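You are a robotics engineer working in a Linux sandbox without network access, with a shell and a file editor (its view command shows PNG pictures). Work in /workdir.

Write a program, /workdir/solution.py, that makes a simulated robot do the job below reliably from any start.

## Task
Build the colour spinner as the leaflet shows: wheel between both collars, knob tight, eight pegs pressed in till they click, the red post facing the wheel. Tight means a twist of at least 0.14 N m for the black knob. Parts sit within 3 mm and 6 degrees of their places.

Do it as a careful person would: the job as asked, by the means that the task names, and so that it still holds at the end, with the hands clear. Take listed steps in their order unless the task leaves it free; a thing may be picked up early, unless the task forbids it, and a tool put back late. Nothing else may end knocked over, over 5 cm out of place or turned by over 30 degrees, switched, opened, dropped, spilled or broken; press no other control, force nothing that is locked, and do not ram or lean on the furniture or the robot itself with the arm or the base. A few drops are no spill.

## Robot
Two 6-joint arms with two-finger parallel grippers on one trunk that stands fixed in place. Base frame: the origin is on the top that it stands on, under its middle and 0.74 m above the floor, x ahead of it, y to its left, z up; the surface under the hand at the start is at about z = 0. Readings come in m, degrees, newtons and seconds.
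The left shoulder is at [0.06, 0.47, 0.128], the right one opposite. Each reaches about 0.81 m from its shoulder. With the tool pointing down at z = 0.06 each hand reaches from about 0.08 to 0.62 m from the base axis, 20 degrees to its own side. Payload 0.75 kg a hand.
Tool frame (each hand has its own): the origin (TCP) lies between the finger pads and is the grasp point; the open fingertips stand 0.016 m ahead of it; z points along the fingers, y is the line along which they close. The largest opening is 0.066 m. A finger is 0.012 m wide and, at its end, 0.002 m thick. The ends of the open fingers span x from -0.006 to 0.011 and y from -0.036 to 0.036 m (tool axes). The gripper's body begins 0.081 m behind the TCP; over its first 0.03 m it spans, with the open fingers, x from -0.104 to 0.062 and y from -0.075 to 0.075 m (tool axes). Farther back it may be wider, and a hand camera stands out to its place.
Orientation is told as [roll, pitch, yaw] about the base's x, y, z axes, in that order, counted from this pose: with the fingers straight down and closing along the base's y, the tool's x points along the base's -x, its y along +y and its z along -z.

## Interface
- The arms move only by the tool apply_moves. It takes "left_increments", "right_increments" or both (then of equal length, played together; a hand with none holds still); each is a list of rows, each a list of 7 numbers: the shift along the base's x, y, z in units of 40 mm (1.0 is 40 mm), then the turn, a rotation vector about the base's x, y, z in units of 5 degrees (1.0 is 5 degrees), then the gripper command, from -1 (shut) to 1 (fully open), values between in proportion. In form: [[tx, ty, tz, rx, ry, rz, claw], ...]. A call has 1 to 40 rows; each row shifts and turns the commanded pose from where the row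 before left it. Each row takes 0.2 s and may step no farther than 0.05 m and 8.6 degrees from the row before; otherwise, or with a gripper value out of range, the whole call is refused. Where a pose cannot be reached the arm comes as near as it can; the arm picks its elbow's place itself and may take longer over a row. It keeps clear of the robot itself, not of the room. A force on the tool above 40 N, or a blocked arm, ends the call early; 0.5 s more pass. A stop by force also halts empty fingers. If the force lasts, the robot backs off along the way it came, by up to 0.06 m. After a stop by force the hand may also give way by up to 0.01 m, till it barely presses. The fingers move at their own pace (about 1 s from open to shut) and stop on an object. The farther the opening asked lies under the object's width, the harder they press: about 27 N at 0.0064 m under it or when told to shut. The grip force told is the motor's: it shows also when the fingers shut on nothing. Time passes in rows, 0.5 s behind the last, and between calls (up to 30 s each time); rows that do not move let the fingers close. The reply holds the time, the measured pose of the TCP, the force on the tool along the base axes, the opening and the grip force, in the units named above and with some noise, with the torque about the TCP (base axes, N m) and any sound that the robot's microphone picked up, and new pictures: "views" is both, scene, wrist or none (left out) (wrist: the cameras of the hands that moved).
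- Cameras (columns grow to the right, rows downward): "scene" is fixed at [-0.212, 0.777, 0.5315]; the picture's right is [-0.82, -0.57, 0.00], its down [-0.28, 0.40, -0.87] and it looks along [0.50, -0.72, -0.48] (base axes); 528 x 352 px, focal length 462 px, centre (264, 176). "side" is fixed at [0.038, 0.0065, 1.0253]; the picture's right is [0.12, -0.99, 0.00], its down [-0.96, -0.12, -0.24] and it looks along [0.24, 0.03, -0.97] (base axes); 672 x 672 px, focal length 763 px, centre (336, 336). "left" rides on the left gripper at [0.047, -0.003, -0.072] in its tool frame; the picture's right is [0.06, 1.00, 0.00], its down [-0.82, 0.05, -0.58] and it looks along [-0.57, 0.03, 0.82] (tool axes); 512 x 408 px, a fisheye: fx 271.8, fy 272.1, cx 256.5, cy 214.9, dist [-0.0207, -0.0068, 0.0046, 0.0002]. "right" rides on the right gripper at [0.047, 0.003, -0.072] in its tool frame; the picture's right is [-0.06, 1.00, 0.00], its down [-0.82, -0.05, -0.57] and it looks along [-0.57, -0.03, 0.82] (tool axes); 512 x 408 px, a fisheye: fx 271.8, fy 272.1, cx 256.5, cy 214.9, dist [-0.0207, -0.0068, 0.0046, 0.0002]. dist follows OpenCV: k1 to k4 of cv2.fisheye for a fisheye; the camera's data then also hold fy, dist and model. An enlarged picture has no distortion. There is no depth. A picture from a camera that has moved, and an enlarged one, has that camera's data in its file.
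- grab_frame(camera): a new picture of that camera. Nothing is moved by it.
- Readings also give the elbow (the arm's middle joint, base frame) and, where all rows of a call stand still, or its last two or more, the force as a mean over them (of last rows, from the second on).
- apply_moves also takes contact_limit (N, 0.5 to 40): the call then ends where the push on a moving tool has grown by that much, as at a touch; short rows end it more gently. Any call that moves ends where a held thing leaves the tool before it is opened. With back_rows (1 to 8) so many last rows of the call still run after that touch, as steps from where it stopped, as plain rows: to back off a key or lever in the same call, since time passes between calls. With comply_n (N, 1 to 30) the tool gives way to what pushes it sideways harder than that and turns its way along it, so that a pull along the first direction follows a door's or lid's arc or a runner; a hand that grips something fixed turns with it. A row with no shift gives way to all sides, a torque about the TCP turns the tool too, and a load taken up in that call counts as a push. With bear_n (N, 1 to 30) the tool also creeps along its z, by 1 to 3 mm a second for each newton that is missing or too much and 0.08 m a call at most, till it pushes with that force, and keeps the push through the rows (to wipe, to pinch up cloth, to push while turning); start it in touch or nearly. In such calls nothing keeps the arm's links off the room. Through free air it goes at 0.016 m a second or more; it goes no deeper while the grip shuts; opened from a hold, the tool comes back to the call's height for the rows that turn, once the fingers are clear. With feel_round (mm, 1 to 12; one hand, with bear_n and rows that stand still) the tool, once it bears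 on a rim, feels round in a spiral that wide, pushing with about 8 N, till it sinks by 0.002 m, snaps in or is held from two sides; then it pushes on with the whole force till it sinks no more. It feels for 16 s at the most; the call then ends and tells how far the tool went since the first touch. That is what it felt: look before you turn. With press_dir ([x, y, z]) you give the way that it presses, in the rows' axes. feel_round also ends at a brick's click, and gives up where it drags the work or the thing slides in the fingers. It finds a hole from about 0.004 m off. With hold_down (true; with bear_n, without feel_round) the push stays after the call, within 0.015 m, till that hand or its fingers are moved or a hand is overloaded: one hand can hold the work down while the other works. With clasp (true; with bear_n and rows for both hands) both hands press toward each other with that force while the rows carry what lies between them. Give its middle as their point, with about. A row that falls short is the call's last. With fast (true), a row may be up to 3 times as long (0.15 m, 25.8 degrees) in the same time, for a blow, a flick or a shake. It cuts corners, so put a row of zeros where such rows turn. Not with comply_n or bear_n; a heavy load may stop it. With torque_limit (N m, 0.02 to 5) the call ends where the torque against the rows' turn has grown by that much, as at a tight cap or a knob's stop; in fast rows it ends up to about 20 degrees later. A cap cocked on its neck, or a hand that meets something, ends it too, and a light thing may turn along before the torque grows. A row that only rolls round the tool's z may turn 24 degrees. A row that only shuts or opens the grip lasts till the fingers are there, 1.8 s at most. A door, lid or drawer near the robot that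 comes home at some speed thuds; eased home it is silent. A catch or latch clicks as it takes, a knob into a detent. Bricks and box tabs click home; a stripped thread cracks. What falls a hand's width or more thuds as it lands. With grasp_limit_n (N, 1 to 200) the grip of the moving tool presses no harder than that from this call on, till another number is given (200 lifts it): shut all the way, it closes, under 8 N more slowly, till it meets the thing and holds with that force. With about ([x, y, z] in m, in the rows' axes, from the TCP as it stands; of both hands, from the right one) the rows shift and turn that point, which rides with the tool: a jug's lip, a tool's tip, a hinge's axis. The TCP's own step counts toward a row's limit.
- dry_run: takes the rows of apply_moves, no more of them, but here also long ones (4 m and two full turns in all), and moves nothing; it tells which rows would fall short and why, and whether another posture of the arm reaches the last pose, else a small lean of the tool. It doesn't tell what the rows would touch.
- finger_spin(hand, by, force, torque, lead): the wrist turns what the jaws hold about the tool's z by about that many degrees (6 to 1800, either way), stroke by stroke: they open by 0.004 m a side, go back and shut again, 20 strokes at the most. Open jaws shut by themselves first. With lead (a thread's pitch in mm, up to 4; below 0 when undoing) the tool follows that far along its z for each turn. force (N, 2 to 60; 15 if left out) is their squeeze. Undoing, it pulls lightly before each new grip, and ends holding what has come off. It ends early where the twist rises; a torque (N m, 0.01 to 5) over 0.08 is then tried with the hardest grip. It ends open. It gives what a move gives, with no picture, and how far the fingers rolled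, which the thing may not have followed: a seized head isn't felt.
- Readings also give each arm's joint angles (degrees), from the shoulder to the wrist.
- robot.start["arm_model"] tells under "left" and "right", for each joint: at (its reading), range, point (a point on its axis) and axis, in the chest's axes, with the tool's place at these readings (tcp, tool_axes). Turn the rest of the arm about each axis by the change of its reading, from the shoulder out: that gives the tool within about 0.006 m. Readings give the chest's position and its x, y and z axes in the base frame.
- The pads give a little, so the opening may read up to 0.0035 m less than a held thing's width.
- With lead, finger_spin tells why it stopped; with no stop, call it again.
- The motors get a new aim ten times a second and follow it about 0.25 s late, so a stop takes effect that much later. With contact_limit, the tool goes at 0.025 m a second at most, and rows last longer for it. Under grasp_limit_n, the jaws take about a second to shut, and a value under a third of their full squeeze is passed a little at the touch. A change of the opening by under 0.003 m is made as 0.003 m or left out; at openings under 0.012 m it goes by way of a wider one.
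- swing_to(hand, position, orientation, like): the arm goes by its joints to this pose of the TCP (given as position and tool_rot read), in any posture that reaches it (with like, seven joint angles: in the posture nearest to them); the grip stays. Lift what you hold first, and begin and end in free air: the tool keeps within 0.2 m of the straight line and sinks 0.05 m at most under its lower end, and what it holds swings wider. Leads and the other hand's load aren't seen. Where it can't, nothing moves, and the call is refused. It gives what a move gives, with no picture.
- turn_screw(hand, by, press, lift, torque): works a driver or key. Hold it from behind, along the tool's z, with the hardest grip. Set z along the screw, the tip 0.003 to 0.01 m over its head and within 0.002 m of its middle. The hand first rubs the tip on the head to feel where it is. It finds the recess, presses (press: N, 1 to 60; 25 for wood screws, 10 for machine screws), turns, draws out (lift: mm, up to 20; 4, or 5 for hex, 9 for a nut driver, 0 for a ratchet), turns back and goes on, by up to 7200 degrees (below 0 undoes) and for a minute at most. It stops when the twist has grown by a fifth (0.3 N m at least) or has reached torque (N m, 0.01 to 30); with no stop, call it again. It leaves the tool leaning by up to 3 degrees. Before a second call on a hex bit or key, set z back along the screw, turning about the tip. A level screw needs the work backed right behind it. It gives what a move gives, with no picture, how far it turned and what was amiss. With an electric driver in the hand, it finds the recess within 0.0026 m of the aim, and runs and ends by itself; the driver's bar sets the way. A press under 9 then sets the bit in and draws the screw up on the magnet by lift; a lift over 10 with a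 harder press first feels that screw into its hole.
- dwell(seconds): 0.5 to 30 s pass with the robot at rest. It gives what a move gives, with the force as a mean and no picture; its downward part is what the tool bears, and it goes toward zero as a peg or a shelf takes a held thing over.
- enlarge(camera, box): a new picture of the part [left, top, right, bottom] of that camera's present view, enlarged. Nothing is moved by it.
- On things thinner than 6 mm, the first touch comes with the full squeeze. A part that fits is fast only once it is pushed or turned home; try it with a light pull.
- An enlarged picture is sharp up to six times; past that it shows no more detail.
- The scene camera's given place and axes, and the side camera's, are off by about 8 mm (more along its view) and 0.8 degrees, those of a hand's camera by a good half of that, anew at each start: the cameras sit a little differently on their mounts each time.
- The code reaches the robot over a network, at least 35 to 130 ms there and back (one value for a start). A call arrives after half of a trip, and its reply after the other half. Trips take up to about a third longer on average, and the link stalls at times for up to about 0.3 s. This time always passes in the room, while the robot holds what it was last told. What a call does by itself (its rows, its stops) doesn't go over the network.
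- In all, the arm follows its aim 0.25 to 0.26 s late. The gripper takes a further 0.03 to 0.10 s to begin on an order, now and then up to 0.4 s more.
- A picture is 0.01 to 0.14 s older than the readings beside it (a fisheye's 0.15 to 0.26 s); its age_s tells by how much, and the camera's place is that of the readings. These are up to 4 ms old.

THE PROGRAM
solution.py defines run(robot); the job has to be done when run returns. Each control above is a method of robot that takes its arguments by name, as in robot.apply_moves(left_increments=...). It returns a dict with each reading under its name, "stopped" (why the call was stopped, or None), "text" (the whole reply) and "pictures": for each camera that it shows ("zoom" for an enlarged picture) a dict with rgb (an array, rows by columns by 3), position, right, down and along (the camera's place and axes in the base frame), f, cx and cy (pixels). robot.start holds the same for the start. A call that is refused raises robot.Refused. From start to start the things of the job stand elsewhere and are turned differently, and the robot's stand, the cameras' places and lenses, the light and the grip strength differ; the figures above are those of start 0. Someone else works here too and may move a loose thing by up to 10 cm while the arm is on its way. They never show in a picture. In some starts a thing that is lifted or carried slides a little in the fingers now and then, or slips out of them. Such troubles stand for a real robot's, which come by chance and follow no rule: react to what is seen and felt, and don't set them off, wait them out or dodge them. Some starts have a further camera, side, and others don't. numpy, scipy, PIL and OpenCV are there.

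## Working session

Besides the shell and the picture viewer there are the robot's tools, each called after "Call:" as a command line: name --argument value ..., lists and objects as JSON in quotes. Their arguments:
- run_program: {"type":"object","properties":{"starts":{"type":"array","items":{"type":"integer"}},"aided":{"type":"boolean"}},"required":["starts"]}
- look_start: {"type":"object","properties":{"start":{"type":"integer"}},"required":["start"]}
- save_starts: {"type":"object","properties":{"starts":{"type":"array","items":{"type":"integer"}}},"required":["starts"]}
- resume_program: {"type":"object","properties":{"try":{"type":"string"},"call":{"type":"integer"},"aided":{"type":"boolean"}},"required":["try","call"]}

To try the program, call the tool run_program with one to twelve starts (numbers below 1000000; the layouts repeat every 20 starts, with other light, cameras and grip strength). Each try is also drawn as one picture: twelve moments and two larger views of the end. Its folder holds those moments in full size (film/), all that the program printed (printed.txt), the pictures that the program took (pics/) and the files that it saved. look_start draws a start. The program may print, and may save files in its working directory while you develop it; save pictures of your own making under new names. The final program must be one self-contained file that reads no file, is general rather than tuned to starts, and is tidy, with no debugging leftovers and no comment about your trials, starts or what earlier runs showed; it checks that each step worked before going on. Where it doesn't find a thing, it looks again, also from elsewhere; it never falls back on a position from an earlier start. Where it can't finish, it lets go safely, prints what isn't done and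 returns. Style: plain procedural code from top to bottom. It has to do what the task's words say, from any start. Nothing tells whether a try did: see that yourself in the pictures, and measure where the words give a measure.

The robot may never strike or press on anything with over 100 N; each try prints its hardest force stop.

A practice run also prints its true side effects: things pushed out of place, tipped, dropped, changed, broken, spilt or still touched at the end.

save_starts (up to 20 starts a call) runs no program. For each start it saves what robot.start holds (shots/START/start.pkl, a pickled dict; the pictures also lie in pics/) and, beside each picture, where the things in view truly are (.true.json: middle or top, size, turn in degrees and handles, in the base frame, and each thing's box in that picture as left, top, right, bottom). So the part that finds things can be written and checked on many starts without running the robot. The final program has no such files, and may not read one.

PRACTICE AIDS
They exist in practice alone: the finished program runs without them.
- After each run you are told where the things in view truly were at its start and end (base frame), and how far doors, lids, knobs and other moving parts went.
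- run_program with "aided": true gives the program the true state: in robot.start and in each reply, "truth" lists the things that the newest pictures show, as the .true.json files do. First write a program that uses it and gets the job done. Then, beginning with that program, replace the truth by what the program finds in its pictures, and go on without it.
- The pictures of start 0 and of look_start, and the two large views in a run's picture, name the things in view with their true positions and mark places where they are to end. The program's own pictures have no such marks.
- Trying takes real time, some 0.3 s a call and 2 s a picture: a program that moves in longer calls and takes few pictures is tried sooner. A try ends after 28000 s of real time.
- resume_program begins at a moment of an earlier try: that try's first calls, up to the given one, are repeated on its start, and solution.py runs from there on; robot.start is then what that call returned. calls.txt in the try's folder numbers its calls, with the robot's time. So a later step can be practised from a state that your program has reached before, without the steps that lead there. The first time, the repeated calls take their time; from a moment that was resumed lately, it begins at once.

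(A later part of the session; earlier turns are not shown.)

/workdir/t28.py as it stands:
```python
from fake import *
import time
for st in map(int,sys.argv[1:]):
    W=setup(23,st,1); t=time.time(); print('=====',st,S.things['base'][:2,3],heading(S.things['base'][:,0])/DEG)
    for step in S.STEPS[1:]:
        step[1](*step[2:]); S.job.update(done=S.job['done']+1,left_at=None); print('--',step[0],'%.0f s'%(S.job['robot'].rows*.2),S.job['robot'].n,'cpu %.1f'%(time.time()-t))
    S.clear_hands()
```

```bash
cd /workdir && ./build.sh "" && wc -l src/*.py solution.py && cat build.sh && (timeout 500 python3 t28.py 1 2>&1 | tail -15 | cut -c1-200)
```

```text
   119 src/a_geometry.py
   158 src/b_edges.py
   142 src/c_shapes.py
   167 src/d_motion.py
   133 src/e_seeing.py
   188 src/f_parts.py
   606 src/g_hands.py
   333 src/h_steps.py
  1886 solution.py
  3732 total
#!/bin/bash
# build.sh extra.py [state.pkl]: development build with logging
cd /workdir; cat src/a_*.py devhead.py src/[b-z]_*.py $1 > solution.py
if [ -n "$2" ]; then echo "STATE = '$(base64 -w0 $2)'" >> solution.py; else echo "STATE = None" >> solution.py; fi
python3 -m py_compile solution.py
TURN right 45.0 15
PICK peg right lean 15 spin 165 yaw 76 merit 0.97  [0. 0. 1.]
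   putting 0.97
SNAP [0. 0.]
-- peg 7 488 s 193 cpu 4.7
TURN right 45.0 15
PICK peg right lean 20 spin 150 yaw 61 merit 0.96  [0. 0. 1.]
   putting 0.96
SNAP [0. 0.]
-- peg 8 530 s 211 cpu 5.2
PICK post left lean 30 spin 0 yaw 1 merit 0.74  [0. 0. 1.]
   putting 0.74
  POST 8 [ 3.51  7.39 -9.91] [0 0 0]
  POST 14 [  6.22  12.98 -17.08] [0 0 0]
-- the red post 576 s 227 cpu 5.4
```

```bash
cd /workdir && cat src/a_geometry.py src/b_edges.py
```

```text
"""Builds the colour spinner: collar, wheel, collar, knob, eight pegs, red post.

Lengths are in metres and angles in radians; a pose is a 4 x 4 matrix.
"""
from functools import cache

import cv2
import numpy as np
from scipy.spatial.transform import Rotation

DEG = np.pi / 180
UP = np.array([0.0, 0.0, 1.0])
inv = np.linalg.inv
norm = np.linalg.norm


# ---------------------------------------------------------------- poses

def pose(shift=(0, 0, 0), turn=(0, 0, 0)):
    """The pose with this position and this rotation vector."""
    result = np.eye(4)
    result[:3, :3] = cv2.Rodrigues(np.array(turn, float))[0]
    result[:3, 3] = shift
    return result


def flat(x, y, z=0.0, yaw=0.0):
    """The pose of something that stands upright."""
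    return pose((x, y, z), (0, 0, yaw))


def twist(six):
    return pose(six[:3], six[3:])


def untwist(frame):
    return np.r_[frame[:3, 3], Rotation.from_matrix(frame[:3, :3]).as_rotvec()]


def carry(frame, points):
    return np.asarray(points, float) @ frame[:3, :3].T + frame[:3, 3]


def raised(frame, height):
    return flat(0, 0, height) @ frame


def upright(frame):
    return frame[2, 2] > 0.9


def leaning(frame):
    return upright(frame) and frame[2, 2] < 0.99


def covariance(spreads, axes=np.eye(4)):
    """The covariance of a twist that has these spreads along and about the axes of a pose."""
    turn = np.kron(np.eye(2), axes[:3, :3])
    return turn @ np.diag(np.square(spreads)) @ turn.T


def heading(vector):
    return np.arctan2(vector[1], vector[0])


def wrap(angle, period=2 * np.pi):
    return (angle + period / 2) % period - period / 2


def unit(vectors):
    return vectors / (norm(vectors, axis=-1, keepdims=True) + 1e-12)


# ---------------------------------------------------------------- the arms' geometry

SHOULDER = {'left': np.array([0.06, 0.47, 0.128]), 'right': np.array([0.06, -0.47, 0.128])}
UPPER_ARM, ELBOW_OFFSET, FOREARM, HAND = 0.3, 0.05955, 0.3, 0.1997
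FLANGE = pose((HAND, 0, 0), (0, 90 * DEG, 0))
FINGERS_DOWN = pose(turn=(0, np.pi, 0))


def grasp_pose(point, yaw, lean=0.0, pad=(0.004, 0, 0.016)):
    """The tool's pose with its fingertips at a point, leaning so that they point along `yaw`."""
    return flat(*point, yaw) @ pose(turn=(0, -lean, 0)) @ FINGERS_DOWN @ inv(pose(pad))


def facing(tool):
    """The yaw of a tool's pose, as grasp_pose takes it."""
    return heading(tool[:, 1]) - 90 * DEG


def forward(side, q):
    """The tool's pose at these joint angles."""
    return (pose(SHOULDER[side], (0, 0, q[0])) @ pose(turn=(0, q[1], 0))
            @ pose((ELBOW_OFFSET, 0, UPPER_ARM), (0, q[2] - 90 * DEG, 0))
            @ pose((FOREARM, 0, 0), (q[3], 0, 0)) @ pose(turn=(0, q[4], 0))
            @ pose(turn=(q[5], 0, 0)) @ FLANGE)


def wrist_offset(side, tool):
    return tool[:3, 3] - HAND * tool[:3, 2] - SHOULDER[side]


def joints(side, tool):
    """The joint angles, elbow up, that bring the tool to this pose."""
    wrist = wrist_offset(side, tool)
    upper, span = np.hypot(UPPER_ARM, ELBOW_OFFSET), norm(wrist)
    crook = np.arctan2(ELBOW_OFFSET, UPPER_ARM)
    lift = np.arccos(np.clip((upper**2 + span**2 - FOREARM**2) / (2 * upper * span), -1, 1))
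    bend = np.arccos(np.clip((span**2 - upper**2 - FOREARM**2) / (2 * upper * FOREARM), -1, 1))
    q = [heading(wrist), np.arccos(wrist[2] / span) - lift - crook, bend + crook]
    rest = inv(flat(0, 0, 0, q[0]) @ pose(turn=(0, q[1] + q[2] - 90 * DEG, 0))) @ tool @ inv(FLANGE)
    return np.r_[q, np.arctan2(rest[1, 0], -rest[2, 0]), np.arccos(np.clip(rest[0, 0], -1, 1)),
                 np.arctan2(rest[0, 1], rest[0, 2])]


def tool_reading(reply, side):
    turn = Rotation.from_euler('xyz', reply[side + '_tool_rot'], degrees=True).as_rotvec()
    return pose(reply[side + '_position'], turn) @ FINGERS_DOWN


# ---------------------------------------------------------------- pictures and edges

def prepared(picture):
    """A picture with its camera's told pose and the colour layers that the searches use."""
    shot = dict(picture)
    shot['told'] = np.eye(4)
    shot['told'][:3, :3] = Rotation.from_matrix(
        np.array([picture['right'], picture['down'], picture['along']]).T).as_matrix()
    shot['told'][:3, 3] = picture['position']
    rgb = picture['rgb'].astype(np.float32)
    shot['plain'] = rgb * np.float32(100 / np.percentile(rgb[:200, 100:400], 75))
    red, green, blue = np.log(cv2.GaussianBlur(shot['plain'], (0, 0), 1) + 6).transpose(2, 0, 1)
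    shot['tints'] = np.dstack([blue - red, red + blue - 2 * green, green])
    rows, columns = np.indices(red.shape)
    shot['free'] = np.hypot(columns - shot['cx'], rows - shot['cy']) < 284
    return shot


def project(shot, points):
    """Pixels of points that are given in the fisheye camera's frame."""
    radius = np.hypot(points[:, 0], points[:, 1]) + 1e-12
    angle = np.arctan2(radius, points[:, 2])
    scale = angle * np.polyval([*shot['dist'][::-1], 1], angle**2) / radius
    return points[:, :2] * scale[:, None] * [shot['f'], shot['fy']] + [shot['cx'], shot['cy']]


def sample(image, pixels):
    pixels = pixels.astype(np.float32)
    return cv2.remap(image, pixels[..., 0], pixels[..., 1], cv2.INTER_LINEAR,
                     borderMode=cv2.BORDER_REPLICATE)


def in_view(shot, pixels):
    """Which pixels lie in the picture and are not covered by the fingers."""
    height, width = shot['free'].shape
    column, row = np.moveaxis(np.round(pixels).astype(int), -1, 0)
    inside = (column > 2) & (row > 2) & (column < width - 3) & (row < height - 3)
    return inside & shot['free'][np.clip(row, 0, height - 1), np.clip(column, 0, width - 1)]


def find_edges(shot, pixels, normals, reach, tint):
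    """How far along each normal the nearest strong edge lies, and its strength.

    Wide searches go by the step in the tints; where `tint` is given, only by steps of that kind.
    """
    wide = reach > 3
    pitch = max(0.5, reach / 8)
    steps = np.arange(-reach / pitch - 4, reach / pitch + 4.1) * pitch
    along = normals[:, ::-1] * [-1, 1]
    profiles = sum(sample(shot['tints' if wide else 'plain'],
                          (pixels + k * 2 * pitch * along)[:, None] + steps[:, None] * normals[:, None])
                   for k in (-1, 0, 1)) / 3
    rise = (profiles[:, :-4] + profiles[:, 1:-3] - profiles[:, 3:-1] - profiles[:, 4:]) / 2
    if not wide:
        strength = norm(rise, axis=2)
    elif tint is None:
        strength = norm(rise * [100, 100, 60], axis=2)
    else:
        strength = np.clip(rise @ tint, 0, None) * 100
    steps, index = steps[2:-2], np.arange(len(pixels))
    best = np.argmax(strength * np.exp(-0.5 * (steps / reach)**2), axis=1)
    for _ in range(3):
        best = np.clip(best, 1, len(steps) - 2)
        best += np.argmax([strength[index, best + k] for k in (-1, 0, 1)], axis=0) - 1
    peaked = (best > 0) & (best < len(steps) - 1)
    best = np.clip(best, 1, len(steps) - 2)
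    before, peak, after = (strength[index, best + k] for k in (-1, 0, 1))
    fraction = 0.5 * (before - after) / np.minimum(before - 2 * peak + after, -1e-6)
    return steps[best] + pitch * np.clip(fraction, -1, 1), peak * peaked


def fit_outline(shot, outline, seen, doubt, reaches, tint=None, start=None):
    """Moves a thing's outline onto the picture's edges.

    `seen` is the thing's expected pose in the camera's frame and `doubt` the covariance of that
    pose, as a twist in the thing's own frame. Returns the twist that fits, its covariance, the
    share of the outline in view that lies on an edge, and how many points do.
    """
    shift = np.zeros(6) if start is None else np.array(start, float)
    prior = inv(doubt)
    for reach in reaches:
        frame = seen @ twist(shift)
        points, tangents = outline(inv(frame)[:3, 3])
        pixels = project(shot, carry(frame, points))
        normals = unit(project(shot, carry(frame, points + 1e-4 * tangents)) - pixels)[:, ::-1] * [-1, 1]
        offsets, strength = find_edges(shot, pixels, normals, reach, tint)
        visible = in_view(shot, pixels) & in_view(shot, pixels + offsets[:, None] * normals)
        trust = visible * np.clip((strength - 4) / 12, 0, 1)
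        slopes = np.stack([((project(shot, carry(seen @ twist(shift + step), points)) - pixels)
                            * normals).sum(1) / 1e-5 for step in 1e-5 * np.eye(6)], axis=1)
        change = np.zeros(6)
        for width in np.array([4, 2, 1.4, 1, 1]) * max(0.35, reach / 6):
            weights = trust / (1 + ((offsets - slopes @ change) / width)**2) / (3 * width)**2
            information = prior + slopes.T @ (weights[:, None] * slopes)
            change = np.linalg.solve(information, slopes.T @ (weights * offsets) - prior @ shift)
        shift += change
    hits = (trust > 0.25) & (abs(offsets - slopes @ change) < 0.9)
    DEBUG and DEBUG(shot, seen @ twist(shift), points, visible, hits)  #DEV
    return shift, inv(information), hits.sum() / max(visible.sum(), 1), hits.sum()


def line(start, end, count):
    start, end = np.array(start, float), np.array(end, float)
    shares = (np.arange(count) + 0.5) / count
    return start + shares[:, None] * (end - start), np.tile(unit(end - start), (count, 1))


def circle(centre, radius, count, first=0.0, last=2 * np.pi):
    angles = first + (last - first) * (np.arange(count) + 0.5) / count
    cos, sin, zero = np.cos(angles), np.sin(angles), np.zeros(count)
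    return centre + radius * np.c_[cos, sin, zero], np.c_[-sin, cos, zero]


def rectangle(centre, length, width, count):
    corners = centre + np.array([[1, 1, 0], [-1, 1, 0], [-1, -1, 0], [1, -1, 0]]) * [length, width, 0] / 2
    return joined([line(corners[k - 1], corners[k], count) for k in range(4)])


def joined(outlines):
    return tuple(np.vstack(column) for column in zip(*outlines))


def lathe(*profile, sides=36):
    """Points on a round body, from pairs of height and radius."""
    return np.vstack([circle((0, 0, height), radius, sides)[0] for height, radius in profile])


def block(length, width, bottom, top):
    return np.array([[x * length / 2, y * width / 2, z] for x in (-1, 1) for y in (-1, 1) for z in (bottom, top)])


def silhouette(body, eye, count):
    """The outline of a convex body as seen from the eye, anticlockwise."""
    rays = body - eye
    ahead = unit(rays.mean(0))
    across = unit(np.cross(ahead, [0.3, 0.5, 0.1]))
    plane = rays @ np.c_[np.cross(ahead, across), across] / (rays @ ahead)[:, None]
    first = cv2.convexHull(np.float32(plane * 1000), returnPoints=False)[:, 0]
    second = np.roll(first, -1)
    lengths = norm(plane[second] - plane[first], axis=1)
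    marks = (np.arange(count) + 0.5) / count * lengths.sum()
    k = np.searchsorted(np.cumsum(lengths), marks)
    edges = body[second[k]] - body[first[k]]
    return body[second[k]] - ((np.cumsum(lengths)[k] - marks) / lengths[k])[:, None] * edges, unit(edges)


def silhouettes(bodies, eye, count):
    """The outline of several convex bodies together."""
    outlines, kept = [silhouette(body, eye, count) for body in bodies], []
    for points, tangents in outlines:
        outside = np.ones(count, bool)
        for rim, way in outlines:
            if rim is not points:
                outside &= ((points - eye) @ unit(np.cross(rim - eye, way)).T).max(1) > 0.0003
        kept.append((points[outside], tangents[outside]))
    return joined(kept)
```

```bash
cd /workdir && cat src/c_shapes.py src/d_motion.py
```

```text
# ---------------------------------------------------------------- shapes
# Each thing's frame lies in the middle of the face that it stands on, with z up.

BOARD_SIZE, BOARD_TOP = (0.22, 0.17), 0.014
PEG_PLACES = [np.array([x, y, BOARD_TOP]) for x in (0.0675, 0.0225, -0.0225, -0.0675) for y in (-0.058, -0.010)]
POST_PLACE = np.array([-0.087, 0.050, BOARD_TOP])

BASE_SIZE, BASE_TOP = (0.23, 0.19), 0.024
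SPINDLE = np.array([-0.015, 0, 0])
SOCKET = np.array([0.093, 0, BASE_TOP])
STUD_TIP = 0.091

WHEEL_RADIUS, DISC, HUB_RADIUS, HUB_TOP = 0.085, 0.0105, 0.016, 0.032
HOLE_RING, HOLE_RADIUS, SECTOR_RADIUS = 0.0693, 0.00345, 0.063
SECTORS = np.array([(40, 80, 190), (215, 210, 205), (45, 135, 65), (215, 115, 40),
                    (115, 55, 160), (45, 45, 45), (175, 35, 35), (215, 180, 35)], float)
TRAY_FLOOR = 0.006

PEG_BODY = lathe((0, 0.0065), (0.0175, 0.0065), (0.0188, 0.0056), (0.0196, 0.0035), (0.02, 0.0005))
STUD = lathe((0.079, 0.005), (0.080, 0.005), (0.090, 0.0027), (0.091, 0.0017)) + SPINDLE

# A finger's edges at no opening: along the inner face, across the tip, along the back.
FINGER = np.array([[-22.9, 6.2, -45], [-0.6, 0, 16], [7.4, 0, 16], [9.2, 1.86, 16], [14.3, 13.4, -10]]) / 1000


def finger_outline(opening):
    edges = []
    for sign in (-1, 1):
        root, low, high, corner, back = (FINGER + [0, opening / 2, 0]) * [1, sign, 1]
        for start, end, count, trim in ((root, low, 24, 0.05), (low, high, 8, 0.2), (corner, back, 16, 0.08)):
            points, tangents = line(start + trim * (end - start), end - trim * (end - start), count)
            edges.append((points, -sign * tangents))
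    return joined(edges)


def finger_patches(opening):
    """Polygons in the tool's frame that cover the two fingers as the hand's camera sees them."""
    corners = np.array([[-31, 8, -68], *(FINGER * 1000), [20, 13, -20], [27, 32, -25], [20, 70, -68]]) / 1000
    rim = joined([line(corners[k - 1], corners[k], 12) for k in range(len(corners))])[0]
    return [(rim + [0, opening / 2, 0]) * [1, sign, 1] for sign in (-1, 1)]


def board_outline(eye):
    return silhouette(block(*BOARD_SIZE, 0, BOARD_TOP), eye, 140)


def board_details(eye):
    return joined([board_outline(eye)] + [circle(place, HOLE_RADIUS, 12) if k in job['bare'] else
                                          silhouette(PEG_BODY + place, eye, 16) for k, place in enumerate(PEG_PLACES)])


def base_outline(eye):
    return rectangle(BASE_TOP * UP, *BASE_SIZE, 40)


def base_details(eye):
    return joined([base_outline(eye), rectangle(SOCKET, 0.0155, 0.0155, 5), silhouette(STUD, eye, 24)])


def hole(number):
    return np.array([HOLE_RING * np.cos(number * 45 * DEG), HOLE_RING * np.sin(number * 45 * DEG), DISC])


def spokes(aside):
    """The straight borders of the coloured sectors, each shifted sideways by these lengths."""
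    return [line(*carry(flat(0, 0, DISC, k * 45 * DEG), [(0.024, shift, 0), (0.061, shift, 0)]), 5)
            for k in range(8) for shift in aside]


WHEEL_ARCS = [circle(DISC * UP, SECTOR_RADIUS, 10, (45 * k + 4) * DEG, (45 * k + 41) * DEG) for k in range(8)]
WHEEL_OUTLINE = joined(WHEEL_ARCS + spokes([0]) + [circle(DISC * UP, WHEEL_RADIUS, 50)])
WHEEL_DETAILS = joined(WHEEL_ARCS + [circle(hole(k), HOLE_RADIUS, 16) for k in range(8)])
WHEEL_DISC = lathe((0, WHEEL_RADIUS), (DISC, WHEEL_RADIUS), sides=72)


def wheel_outline(eye):
    return WHEEL_OUTLINE


def wheel_details(eye):
    return joined([WHEEL_DETAILS, silhouette(WHEEL_DISC, eye, 80)])


def slab_pattern(size, tint):
    """What a rectangle that stands out by this tint looks like from above."""
    def pattern(x, y):
        depth = np.minimum(size[0] / 2 - abs(x), size[1] / 2 - abs(y))
        return (np.clip(depth / 0.006, -1, 1) * (abs(depth) < 0.018))[..., None] * tint, abs(depth) < 0.018
    return pattern


def wheel_pattern(x, y):
    red, green, blue = np.log(SECTORS[(np.arctan2(y, x) // (45 * DEG)).astype(int) % 8]).transpose(2, 0, 1)
    return (np.dstack([blue - red, red + blue - 2 * green, 0 * red]),
            (np.hypot(x, y) > 0.025) & (np.hypot(x, y) < SECTOR_RADIUS))


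TEAL, WALNUT = np.array([1.0, 0, 0]), np.array([0, 2.0, 0])
BIG = {
    'board': dict(pattern=slab_pattern(BOARD_SIZE, TEAL), face=BOARD_TOP, tint=TEAL,
                  outline=board_outline, details=board_details, extent=rectangle(BOARD_TOP * UP, *BOARD_SIZE, 6)[0]),
    'base': dict(pattern=slab_pattern(BASE_SIZE, WALNUT), face=BASE_TOP, tint=WALNUT,
                 outline=base_outline, details=base_details, extent=rectangle(BASE_TOP * UP, *BASE_SIZE, 6)[0]),
    'wheel': dict(pattern=wheel_pattern, face=DISC, tint=None,
                  outline=wheel_outline, details=wheel_details, extent=circle(DISC * UP, WHEEL_RADIUS, 24)[0]),
}


def top_view(shot, height, centre, half, pitch):
    """Where the points of a level square fall in the picture, and the points themselves."""
    ticks = np.arange(-round(half / pitch), round(half / pitch) + 1) * pitch
    points = np.stack([*np.meshgrid(centre[0] + ticks, centre[1] + ticks),
                       np.full((len(ticks),) * 2, height)], axis=-1)
    return project(shot, carry(inv(camera(shot)), points.reshape(-1, 3))).reshape(len(ticks), -1, 2), points


def search(shot, name, floor, centre, half):
    """The likeliest poses of the board, the base or the wheel near a point, best first."""
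    pitch, size = 0.004, 0.172
    pixels, points = top_view(shot, floor + BIG[name]['face'], centre, half + size, pitch)
    valid = np.float32(in_view(shot, pixels))[..., None]
    view = sample(shot['tints'], pixels)
    if name != 'wheel':
        usual = np.median(view[valid[..., 0] > 0], axis=0)
        view = np.clip(view, usual - [0.2, 0.2, 1], usual + [0.8, 0.3, 1]).astype(np.float32)
    filled = cv2.GaussianBlur(view * valid, (0, 0), 4) / (cv2.GaussianBlur(valid, (0, 0), 4)[..., None] + 1e-9)
    view = np.where(valid > 0, view, filled)
    margin = round(size / pitch)
    x, y = np.meshgrid(*[np.arange(-margin, margin + 1) * pitch] * 2)
    yaws, scores = np.arange(0, 360, 6) * DEG, []
    for yaw in yaws:
        values, area = BIG[name]['pattern'](x * np.cos(yaw) + y * np.sin(yaw), y * np.cos(yaw) - x * np.sin(yaw))
        template = np.float32((values - values[area].mean(0)) * area[..., None])
        scores.append(cv2.matchTemplate(view, template, cv2.TM_CCORR))
    scores, found = np.array(scores), []
    for _ in range(4):
        k, row, column = np.unravel_index(np.argmax(scores), scores.shape)
        found.append(flat(*points[row + margin, column + margin, :2], floor, yaws[k]))
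        scores[abs(wrap(yaws - yaws[k])) < 20 * DEG, max(row - 6, 0):row + 7, max(column - 6, 0):column + 7] = -np.inf
    return found


# ---------------------------------------------------------------- what the program knows

FULL_OPENING = 0.066
STIFFNESS = np.array([43, 260, 330, 15, 70, 15])  # of the joints, in N m per radian
BLOCKS = {'left': np.arange(0, 12), 'right': np.arange(12, 24),
          'board': np.arange(24, 30), 'base': np.arange(30, 36), 'wheel': np.arange(36, 42)}
ARM_DOUBT = np.r_[np.array([1.5, 0.8, 0.8, 3, 2.2, 3]) * DEG, [0.0006] * 3, [0.3 * DEG] * 3]
FAST, SLOW = 0.03, 0.004  # lengths of a row

job = {}     # the robot, how far the job has got, and the covariance of all that is in doubt
arms = {}    # for each arm its readings, its commanded pose, its calibration and what it holds
things = {}  # poses of the board, the base and the wheel


class Trouble(Exception):
    """Something did not go as planned."""


def require(condition, otherwise):
    if not condition:
        raise Trouble(otherwise)


def begin(robot):
    job.update(robot=robot, doubt=np.zeros((42, 42)), done=0, mounted=False, snapped=False,
               pegs=[],       # the wheel's holes that have their peg
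               bare=set(),    # the board's holes that have none
               loose={kind: [] for kind in ('collar', 'knob', 'peg', 'post')},
               left_at=None,  # where a part was last let go or lost
               upset=False)   # whether it may have fallen
    things.clear()
    for side in SHOULDER:
        arms[side] = dict(command=tool_reading(robot.start, side), asked=FULL_OPENING, error=np.zeros(12),
                          bias=np.zeros(6), way=np.zeros(6), mount=None, held=None, aim_known=False)
        job['doubt'][np.ix_(BLOCKS[side], BLOCKS[side])] = arm_doubt(side)
    note(robot.start)


def arm_doubt(side):
    """The covariance of an arm's errors: degrees in the joints, yet only millimetres at the tool."""
    doubt, tool = np.diag(ARM_DOUBT**2), grasp_pose((0.33, 0.2 if side == 'left' else -0.2, 0.1), 0)
    slopes = np.array([(true_pose(side, tool, step) - tool)[:3, 3] / 1e-5 for step in 1e-5 * np.eye(12)])
    return inv(inv(doubt) + slopes @ slopes.T / 0.003**2)


def note(reply):
    """Takes in a reply's readings and sounds."""
    heard = reply['text'].partition('heard:')[2].split('\n')[0]
    job['snapped'] = (job['snapped'] or 'snap' in heard or 'click' in heard) and 'pop' not in heard
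    for side, arm in arms.items():
        arm.update(reading=tool_reading(reply, side), opening=reply[side + '_grip_width'],
                   angles=list(reply[side + '_joint angles']))
        arm.update(squeeze=reply[side + '_grip_force'], force=np.array(reply[side + '_contact_force']), moment=np.array(reply[side + '_moment']))  #DEV
    return reply


def true_pose(side, reading=None, error=None):
    """Where the tool truly is: the joints' readings are off by constant angles."""
    reading = arms[side]['reading'] if reading is None else reading
    error = arms[side]['error'] if error is None else error
    return forward(side, joints(side, reading) + error[:6]) @ twist(error[6:])


def wanted_joints(side, tool):
    """The readings of the joints when the tool is truly at this pose."""
    error = arms[side]['error']
    return joints(side, tool @ inv(twist(error[6:]))) - error[:6]


# ---------------------------------------------------------------- moving

def slack(q):
    """How far gravity pulls each joint off its aim, and how far friction holds it back."""
    elbow = ELBOW_OFFSET * np.cos(q[1]) + UPPER_ARM * np.sin(q[1])
    forearm = FOREARM * np.sin(q[1] + q[2])
    sag = np.array([0, 3.0 * elbow + 2.0 * forearm, 2.1 * forearm, 0, 0, 0])
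    return sag * DEG, np.array([0.27, 0.42 + 1.4 * max(elbow, 0), 0.5, 0.17, 0.17, 0.3]) * DEG


def give(side, q, force):
    """How far the joints' aims have to lead for the fingertips to press down with this force."""
    heights = [carry(forward(side, q + step), (0.004, 0, 0.016))[2] for step in 1e-5 * np.eye(7, 6, -1)]
    return -force * (heights[1:] - heights[0]) / 1e-5 / STIFFNESS


def rows_to(side, goal):
    """Rows that take the commanded pose to a goal, in the whole steps that the robot counts in."""
    arm, rows = arms[side], []
    while not rows or count > 1:
        shift = goal[:3, 3] - arm['command'][:3, 3]
        turn = untwist(goal @ inv(arm['command']))[3:] / DEG
        count = int(max(norm(shift) / 0.048, norm(turn) / 8.3)) + 1
        shift, turn = np.round(shift / count, 4), np.round(turn / count, 2)
        place = arm['command'][:3, 3] + shift
        arm['command'] = pose(turn=turn * DEG) @ arm['command']
        arm['command'][:3, 3] = place
        rows.append([*(shift / 0.04).tolist(), *(turn / 5).tolist(), float(2 * arm['asked'] / FULL_OPENING - 1)])
    return rows


def keep_lead(side):
    """Takes the joints' present lead for granted, so that joints that need not move stay still."""
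    arm = arms[side]
    q = joints(side, arm['reading'])
    sag, friction = slack(q)
    arm['bias'] = joints(side, arm['command']) - q + sag - arm['way'] * friction


def lose_aim(side):
    """After a stop or a call that steers by itself, the commanded pose is only roughly known."""
    arms[side].update(command=arms[side]['reading'], aim_known=False)


def regain_aim(side):
    """Sets the commanded pose anew. The hand has to be in free air."""
    arm = arms[side]
    if not arm['aim_known']:
        aim = raised(arm['reading'], 0.01)
        angles = Rotation.from_matrix((aim @ FINGERS_DOWN)[:3, :3]).as_euler('xyz', degrees=True).round(1)
        note(job['robot'].swing_to(hand=side, position=aim[:3, 3].tolist(), orientation=angles.tolist(), like=arm['angles']))
        arm.update(command=aim, aim_known=True)


def move(side, *legs, opening=None, rest=0, push=None, **options):
    """Moves the tool through true poses, each given with the length of its steps.

    The aims lead the joints by their sag and friction. What is still missing at the end of a
    move through free air is remembered and made up for in the next ones.
    """
    arm = arms[side]
    arm['asked'] = arm['asked'] if opening is None else opening
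    q, rows, free = joints(side, arm['reading']), [], push is None
    first = q  #DEV
    for goal, step in legs:
        target = wanted_joints(side, goal)
        origin, start, end = q, forward(side, q)[:3, 3], forward(side, target)[:3, 3]
        count = int(max(norm(end - start), 0.25 * abs(target - q).max()) / step) + 1
        for share in np.arange(1, count + 1) / count:
            between = forward(side, origin + share * (target - origin))
            between[:3, 3] = start + share * (end - start)
            before, q = q, joints(side, between)
            arm['way'] = np.where(abs(q - before) * count > 0.05 * DEG, np.sign(q - before), arm['way'])
            if push:
                arm['way'][1:3] = 1
            sag, friction = slack(q)
            rows += rows_to(side, forward(side, q - sag + arm['way'] * friction + arm['bias'] + give(side, q, push or 0)))
    rows += rows_to(side, arm['command']) * rest
    while rows:
        part, rows = rows[:40], rows[40:]
        wanted = {key: value for key, value in options.items() if key != 'views' or not rows}
        reply = note(job['robot'].apply_moves(**{side + '_increments': part}, **wanted))
        if reply['stopped']:
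            LOG('STOP', reply['stopped'], SOUND(reply))  #DEV
            lose_aim(side)
            require(not free, f'the {side} arm was stopped')
            return reply
    if free and legs and arm['aim_known']:
        if norm((arm['reading'] - forward(side, q))[:3, 3]) > 0.025:
            LOG('SHORT', reply['text'])  #DEV
            lose_aim(side)
            raise Trouble(f'the {side} arm fell short')
        if legs[-1][1] < FAST:
            arm['bias'] += 0.5 * np.clip(q - joints(side, arm['reading']), -DEG, DEG)
    LOG('  move', side[0], reply['clock'], true_pose(side)[:3, 3] * 1000, 'miss', (arm['reading'] - forward(side, q))[:3, 3] * 1000, (joints(side, arm['reading']) - q) / DEG, 'dq', (q - first) / DEG, 'F', arm['force'], 'M', arm['moment'] * 100, 'lead', (joints(side, arm['command']) - joints(side, arm['reading']) + slack(q)[0]) / DEG, 'w', arm['opening'], arm['squeeze'], SOUND(reply))  #DEV
    return reply
```

```bash
cd /workdir && cat src/e_seeing.py src/f_parts.py
```

```text
# ---------------------------------------------------------------- seeing

def calibrate_fingers(side, shot):
    """Finds the camera's place on the hand from the fingers in its picture."""
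    arm = arms[side]
    seen = inv(shot['told']) @ arm['reading']
    outline = finger_outline(arm['opening'])
    fits = [fit_outline(shot, lambda eye: outline, seen, np.diag([0.005] * 3 + [0.008] * 3)**2,
                        (20, 14, 9, 5, 3, 2), -UP, (x, y, 0, 0, 0, 0))
            for x in (-0.008, -0.003, 0.003, 0.008) for y in (-0.006, 0, 0.006)]
    shift, _, share, _ = max(fits, key=lambda fit: fit[3])
    shot.pop('marks', 0)  #DEV
    LOG('fingers', side, shift[:3] * 1000, share)  #DEV
    if share > 0.78:
        arm['mount'] = inv(seen @ twist(shift))


def camera(shot):
    """Where the camera was when it took this picture."""
    return true_pose(shot['side'], shot['reading']) @ arms[shot['side']]['mount']


def cover(shot, points, margin=3):
    """Marks the polygon with these corners, given in the camera's frame, as hidden."""
    mask = cv2.fillPoly(np.zeros(shot['free'].shape, np.uint8), [np.int32(project(shot, points))], 1)
    shot['free'] = shot['free'] & (cv2.dilate(mask, np.ones((2 * margin + 1,) * 2)) == 0)


def cover_body(shot, points):
    """Marks what a convex body with these points, given in the base frame, hides."""
    seen = carry(inv(camera(shot)), points)
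    cover(shot, seen[cv2.convexHull(np.float32(project(shot, seen)), returnPoints=False)[:, 0]], 2)


def look(side, *legs, opening=None):
    """Moves, lets the arm come to rest and returns its camera's picture."""
    arm = arms[side]
    reply = move(side, *legs, opening=opening, rest=3, views='wrist')
    shot = prepared(reply['pictures'][side])
    KEEP(side, shot)  #DEV
    if arm['mount'] is None:
        calibrate_fingers(side, shot)
        if arm['mount'] is None:
            return None
    shot.update(side=side, reading=arm['reading'])
    for patch in finger_patches(arm['opening']):
        cover(shot, carry(inv(arm['mount']), patch))
    if 'lens' not in arm:
        arm['lens'] = {key: shot[key] for key in ('f', 'fy', 'cx', 'cy', 'dist', 'free')}
    return shot


def visible(shot, points):
    """Which of these points, given in the base frame, the picture shows."""
    return in_view(shot, project(shot, carry(inv(camera(shot)), np.atleast_2d(points))))


def loosen(name, sideways, turn, height=0.0, tilt=0.0):
    """Widens the doubt about a thing's pose."""
    index = BLOCKS[name]
    job['doubt'][index, index] += np.array([sideways, sideways, height, tilt, tilt, turn])**2


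def forget(name):
    """Starts afresh with a thing's pose. A wheel that has been lifted may lie askew."""
    job['doubt'][BLOCKS[name], :] = job['doubt'][:, BLOCKS[name]] = 0
    askew = name == 'wheel' and job['done'] > 0 and not job['mounted']
    loosen(name, 0.01, 4 * DEG, *((0.008, 3 * DEG) if askew else (0.001, 0.15 * DEG)))


def measure(shot, name, guess, reaches):
    """Fits the board, the base or the wheel, and relates the fit to all that is in doubt."""
    side, arm, shape = shot['side'], arms[shot['side']], BIG[name]
    seen = inv(camera(shot)) @ guess
    slopes = np.zeros((6, len(job['doubt'])))
    slopes[:, BLOCKS[name]] = np.eye(6)
    for column, step in zip(BLOCKS[side], 1e-4 * np.eye(12)):
        shifted = true_pose(side, shot['reading'], arm['error'] + step) @ arm['mount']
        slopes[:, column] = untwist(inv(shifted @ seen) @ guess) / 1e-4
    doubt = slopes @ job['doubt'] @ slopes.T + np.diag([0.0003] * 3 + [0.1 * DEG] * 3)**2
    start = fit_outline(shot, shape['outline'], seen, doubt, reaches, shape['tint'])[0]
    shift, left, share, hits = fit_outline(shot, shape['details'], seen, doubt, (4, 3, 2, 2), None, start)
    return dict(guess=guess, shift=shift, doubt=doubt, left=left, slopes=slopes, share=share, hits=hits)


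def adopt(shot, name, fit):
    """Lets a fit correct the thing's pose and the arm's calibration."""
    gain = job['doubt'] @ fit['slopes'].T @ inv(fit['doubt'])
    change = gain @ fit['shift']
    job['doubt'] -= gain @ (fit['doubt'] - fit['left']) @ gain.T
    things[name] = fit['guess']
    for key in things:
        things[key] = things[key] @ twist(change[BLOCKS[key]])
    for side, arm in arms.items():
        arm['error'] = arm['error'] + change[BLOCKS[side]]
    LOG('see', name, '%.2f' % fit['share'], fit['hits'], fit['shift'][:3] * 1000, fit['shift'][3:] / DEG, 'at', things[name][:3, 3] * 1000, '%.1f' % (heading(things[name][:, 0]) / DEG), 'err', arms[shot['side']]['error'][:6] / DEG)  #DEV


def socket_darkness(shot, frame):
    """How much darker the picture is at the base's socket than around it."""
    spots = np.vstack([circle(SOCKET, 0.003, 8)[0], circle(SOCKET, 0.016, 8)[0]])
    pixels = project(shot, carry(inv(camera(shot)) @ frame, spots))
    brightness = sample(shot['tints'], pixels[None])[0, :, 2]
    return (np.median(brightness[8:]) - np.median(brightness[:8])) * in_view(shot, pixels[:8]).all()


def track(shot, name):
    """Looks for a thing where it was last seen."""
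    fit = measure(shot, name, things[name], (9, 5))
    good = fit['share'] > 0.55 and fit['hits'] > 30
    if good:
        adopt(shot, name, fit)
    else:
        LOG('lost', name, fit['share'], fit['hits'])  #DEV
    return good


def discover(shot, name, floor, centre, half):
    """Looks for a thing anywhere near a point."""
    before = job['doubt'].copy()
    forget(name)
    fits = [measure(shot, name, guess, (20, 14, 9, 5)) for guess in search(shot, name, floor, centre, half)]
    if name == 'base':
        fits = [fit for fit in fits if socket_darkness(shot, fit['guess'] @ twist(fit['shift'])) > 0.4]
    fits = [fit for fit in fits if fit['share'] > 0.75 and fit['hits'] > 100]
    if fits:
        adopt(shot, name, max(fits, key=lambda fit: fit['hits']))
    else:
        job['doubt'] = before
        LOG('not found', name)  #DEV
    return bool(fits)


# ---------------------------------------------------------------- the small parts

SHAFT = np.vstack([block(0.0138, 0.0126, -0.01, 0.072), block(0.0126, 0.0138, -0.01, 0.072)])
POINTER = np.array([[x, y, z] for z in (0.0645, 0.072)
                    for x, y in ((0, -0.007), (0, 0.007), (0.022, -0.007), (0.022, 0.007), (0.042, 0))])
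FINGERTIPS = (0.004, 0, 0.0135)
POST_LEAN = 18 * DEG
LEAFLET = 0.46  # the leaflet, with its pictures of the parts, stands farther ahead than this

# bodies: convex pieces; rings: round edges, as height and radius; middle: its height on the axis;
# tipped: rotation vectors, in degrees, of the ways in which it can lie;
# colour: the range of its tints; tint: how it stands out; area: as seen from above;
# grip, pad: the height on its axis and the point of the tool that meet in a grasp; lean: the best one.
PARTS = {
    'collar': dict(bodies=[lathe((0, 0.012), (0.012, 0.012))], rings=[(0.012, 0.0054), (0.012, 0.012)],
                   middle=0.008, tipped=[(0, 90, 0)],
                   colour=[(-3, -3, 3), (-1.1, -0.62, 7)], tint=np.array([-0.6, -0.6, 0]), area=3.6e-4,
                   width=0.024, grip=0.0085, pad=FINGERTIPS, lean=20),
    'knob': dict(bodies=[lathe((0, 0.009), (0.013, 0.009)),
                         lathe((0.0125, 0.016), (0.025, 0.016), (0.027, 0.008), sides=10)], rings=[],
                 middle=0.018, tipped=[(0, 62, 0), (0, 92, 0), (0, 180, 0)],
                 colour=[(-0.35, -0.2, 0), (0.2, 0.2, 4.1)], tint=-UP, area=8e-4,
                 width=0.031, grip=0.019, pad=(0, 0, 0.002), lean=0),
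    'peg': dict(bodies=[PEG_BODY, lathe((0, 0.0033), (-0.0062, 0.0033), (-0.008, 0.0021))], rings=[],
                middle=0.008, tipped=[(0, 90, 0), (0, 0, 0), (0, 180, 0)],
                colour=[(-0.3, -0.16, 4.1), (0.2, 0.2, 7)], tint=UP, area=2.4e-4,
                width=0.013, grip=0.0073, pad=FINGERTIPS, lean=25),
    'post': dict(bodies=[SHAFT, POINTER], rings=[],
                 middle=0.038, tipped=[(90, 0, 0), (-90, 0, 0), (0, -90, 0), (0, 0, 0)],
                 colour=[(-3, 0.55, 0), (0.2, 4, 7)], tint=np.array([0, 0.8, 0]), area=13e-4,
                 width=0.014, grip=0.047, pad=FINGERTIPS, lean=20),
    'wheel': dict(bodies=[WHEEL_DISC, lathe((DISC, HUB_RADIUS), (HUB_TOP, HUB_RADIUS))],
                  width=0.032, grip=DISC + 0.021, pad=(0.002, 0, 0), lean=0),
}


def surface(kind, frame):
    """Points on a part at this pose."""
    return carry(frame, np.vstack(PARTS[kind]['bodies']))


def middle(kind, frame):
    return carry(frame, PARTS[kind]['middle'] * UP)


def shown_bodies(kind, sunk):
    """A part's convex pieces, less the foot or the pin if that is sunk in a hole."""
    floor = 0 if sunk else -1
    return [np.maximum(body, [-1, -1, floor]) for body in PARTS[kind]['bodies'] if body[:, 2].max() > floor]


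def part_outline(kind, sunk=False):
    if kind == 'wheel':
        return wheel_details
    bodies, rings = shown_bodies(kind, sunk), [circle(height * UP, radius, 16) for height, radius in PARTS[kind]['rings']]
    return lambda eye: joined([silhouettes(bodies, eye, 48)] + rings)


def top_of(name):
    return things[name][2, 3] + BIG[name]['face']


def outside(name, points):
    """How far these points lie outside the board, the base or the wheel, as seen from above."""
    local = carry(inv(things[name]), points)[..., :2]
    if name == 'wheel':
        return norm(local, axis=-1) - WHEEL_RADIUS
    return (abs(local) - np.array(BOARD_SIZE if name == 'board' else BASE_SIZE) / 2).max(-1)


def relief(points, margin=0.0):
    """The height of the table, the board, the base or the wheel under these points."""
    return np.max([top_of(name) * (outside(name, points) < margin) for name in things], axis=0)


def support(point):
    """Which of the big things lies under a point, if any."""
    return next((name for name in things if abs(top_of(name) - relief(point)) < 1e-6), None)


def fit_part(shot, kind, guess, doubt, rise=0.0007):
    """Fits a standing or lying part within about `doubt` of a pose. Returns its pose and how well it fits."""
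    seen = inv(camera(shot)) @ guess
    reach = 1.5 * doubt * shot['f'] / norm(seen[:3, 3])
    turn = {'knob': 15 * DEG, 'post': 5 * DEG}.get(kind, 0.001) if upright(guess) else 12 * DEG
    loose = kind == 'post' and guess[2, 2] < 0.99
    rise, tilt = (rise, 0.5) if not loose else (rise, 3) if upright(guess) else (doubt, 1500 * doubt)
    spread = covariance([doubt, doubt, rise, tilt * DEG, tilt * DEG, turn], inv(guess))
    outline = part_outline(kind, upright(guess))
    start = fit_outline(shot, outline, seen, spread, [size for size in (20, 14, 9) if size < reach] + [5],
                        PARTS[kind]['tint'])[0]
    shift, _, share, hits = fit_outline(shot, outline, seen, spread, (3, 2, 2), None, start)
    found = guess @ twist(shift) if loose else flat(0, 0, 0, guess[2, :3] @ shift[3:]) @ guess
    found[:3, 3] = carry(guess, shift[:3])
    return found, share * (hits > 20)


def coloured(shot, kind, frame, scale=0.7):
    """The share of a part's outline, drawn in or else widened, that shows the part's colour."""
    seen = inv(camera(shot)) @ frame
    bodies = shown_bodies(kind, upright(frame))
    rims = [silhouette(body, inv(seen)[:3, 3], 24)[0] for body in (bodies if scale < 1 else [np.vstack(bodies)])]
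    pixels = project(shot, carry(seen, np.vstack([rim.mean(0) + scale * (rim - rim.mean(0)) for rim in rims])))
    matching, shown = cv2.inRange(sample(shot['tints'], pixels[None]), *PARTS[kind]['colour'])[0] > 0, in_view(shot, pixels)
    return (matching & shown).sum() / max(shown.sum(), 0.4 * len(shown))


def blobs(shot, kind, centre, half, thorough):
    """The lines of sight to all patches near a point that have this part's colour and size.

    A thorough search also combs larger patches, as a part may touch a sector of its own colour.
    """
    pixels, points = top_view(shot, centre[2], centre, half, 0.001)
    mask = cv2.inRange(sample(shot['tints'], pixels), *PARTS[kind]['colour']) * in_view(shot, pixels)
    count, labels, stats, _ = cv2.connectedComponentsWithStats(cv2.morphologyEx(mask, cv2.MORPH_OPEN, np.ones((3, 3))))
    sizes = stats[:, cv2.CC_STAT_AREA] * 1e-6 / PARTS[kind]['area']
    found = [points[labels == k].mean(0) for k in range(1, count) if 0.25 < sizes[k] < 3.5]
    for k in range(1, count):
        if thorough and 1.6 < sizes[k] < 0.004 / PARTS[kind]['area']:
            found += list(points[::12, ::12][labels[::12, ::12] == k])
    return [unit(point - camera(shot)[:3, 3]) for point in found]


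def at_rest(kind, turn):
    """The pose of a part that is turned like this and lies with its middle over the origin."""
    frame = pose(turn=turn) @ flat(0, 0, -PARTS[kind]['middle'])
    return raised(frame, -surface(kind, frame)[:, 2].min())


def resting(shot, kind, ray, tipped, yaws):
    """The poses of a part that is tipped like this and rests with its middle on a line of sight."""
    eye, rest, frames = camera(shot)[:3, 3], at_rest(kind, np.array(tipped) * DEG), []
    for floor in [0, *map(top_of, things)]:
        place = eye + ray * (floor + middle(kind, rest)[2] - eye[2]) / ray[2]
        if relief(place, -0.004) - 0.001 < floor < relief(place, 0.004) + 0.001:
            frames += [flat(*place[:2], floor, yaw * DEG) @ rest for yaw in yaws]
    return frames


def sockets(kind):
    """The poses that a loose peg or the post can have in a hole. In the board the post can also lean."""
    if kind == 'post':
        ways = [flat(0, 0, 0, k * 90 * DEG) for k in range(4)]
        leans = [np.eye(4)] + [way @ pose((0.001, 0, 0), (0, POST_LEAN, 0)) @ inv(way) for way in ways]
        return [things['board'] @ flat(*POST_PLACE) @ lean @ way for lean in leans for way in ways] + [
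            things['base'] @ flat(*SOCKET) @ way for way in ways]
    places = [carry(things['board'], place) for place in PEG_PLACES]
    places += [carry(things['wheel'], hole(k) + 0.002 * UP) for k in range(8) if job['mounted'] and k not in job['pegs']]
    return [flat(*place) for place in places if kind == 'peg']


def scored(shot, kind, guesses, doubt):
    """The poses and scores of the fits that start from these poses and show the part's colour."""
    fits = []
    for frame, share in (fit_part(shot, kind, guess, doubt) for guess in guesses if visible(shot, middle(kind, guess))):
        points = surface(kind, frame)
        hidden = 1 - visible(shot, points).mean()
        buried = not upright(frame) and (relief(points, -0.003) - points[:, 2]).max() > 0.005
        score = share - 0.3 * hidden - 0.03 * (not upright(frame)) - 0.2 * buried - (0.1 + hidden) * leaning(frame)
        if score > 0.6 and hidden < (0.7 if kind == 'post' else 0.35) and (
                coloured(shot, kind, frame) > (0.6 if kind == 'post' else 0.15)):
            fits.append((frame, score - 0.6 * coloured(shot, kind, frame, 1.3)))
    return fits


def spot(shot, kind, centre, half=0.17, thorough=False):
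    """The poses of the parts of this kind that a picture shows near a point. A thorough search finds fallen ones too."""
    eye, apart = camera(shot)[:3, 3], 0.03 if kind == 'post' else 0.8 * PARTS[kind]['width']

    def beside(frame, ray):
        return norm(np.cross(middle(kind, frame) - eye, ray)) < apart

    fits = scored(shot, kind, [guess for guess in sockets(kind) if abs(guess[:3, 3] - centre)[:2].max() < half], 0.004)
    for ray in blobs(shot, kind, centre, half, thorough):
        fits += scored(shot, kind, resting(shot, kind, ray, (0, 0, 0), {'collar': [0], 'knob': [0, 18]}.get(kind, [])), 0.005)
        for tipped in PARTS[kind]['tipped'] * int(thorough and not any(
                score > 0.9 and beside(frame, ray) for frame, score in fits if kind != 'knob')):
            yaws = np.arange(0, 360, 22.5) if kind == 'post' or tipped[1] % 180 else [0, 18]
            fits += scored(shot, kind, resting(shot, kind, ray, tipped, yaws), 0.007)
    found = []
    for frame, score in sorted(fits, key=lambda fit: -fit[1]):
        if score > 0.5 and frame[0, 3] < LEAFLET and not any(
                beside(better, unit(middle(kind, frame) - eye)) for better in found):
            found.append(frame)
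            LOG('   spot', kind, middle(kind, frame) * 1000, frame[:3, 2], '%.0f %.2f col %.2f' % (heading(frame[:, 0]) / DEG, score, coloured(shot, kind, frame)))  #DEV
    return found
```

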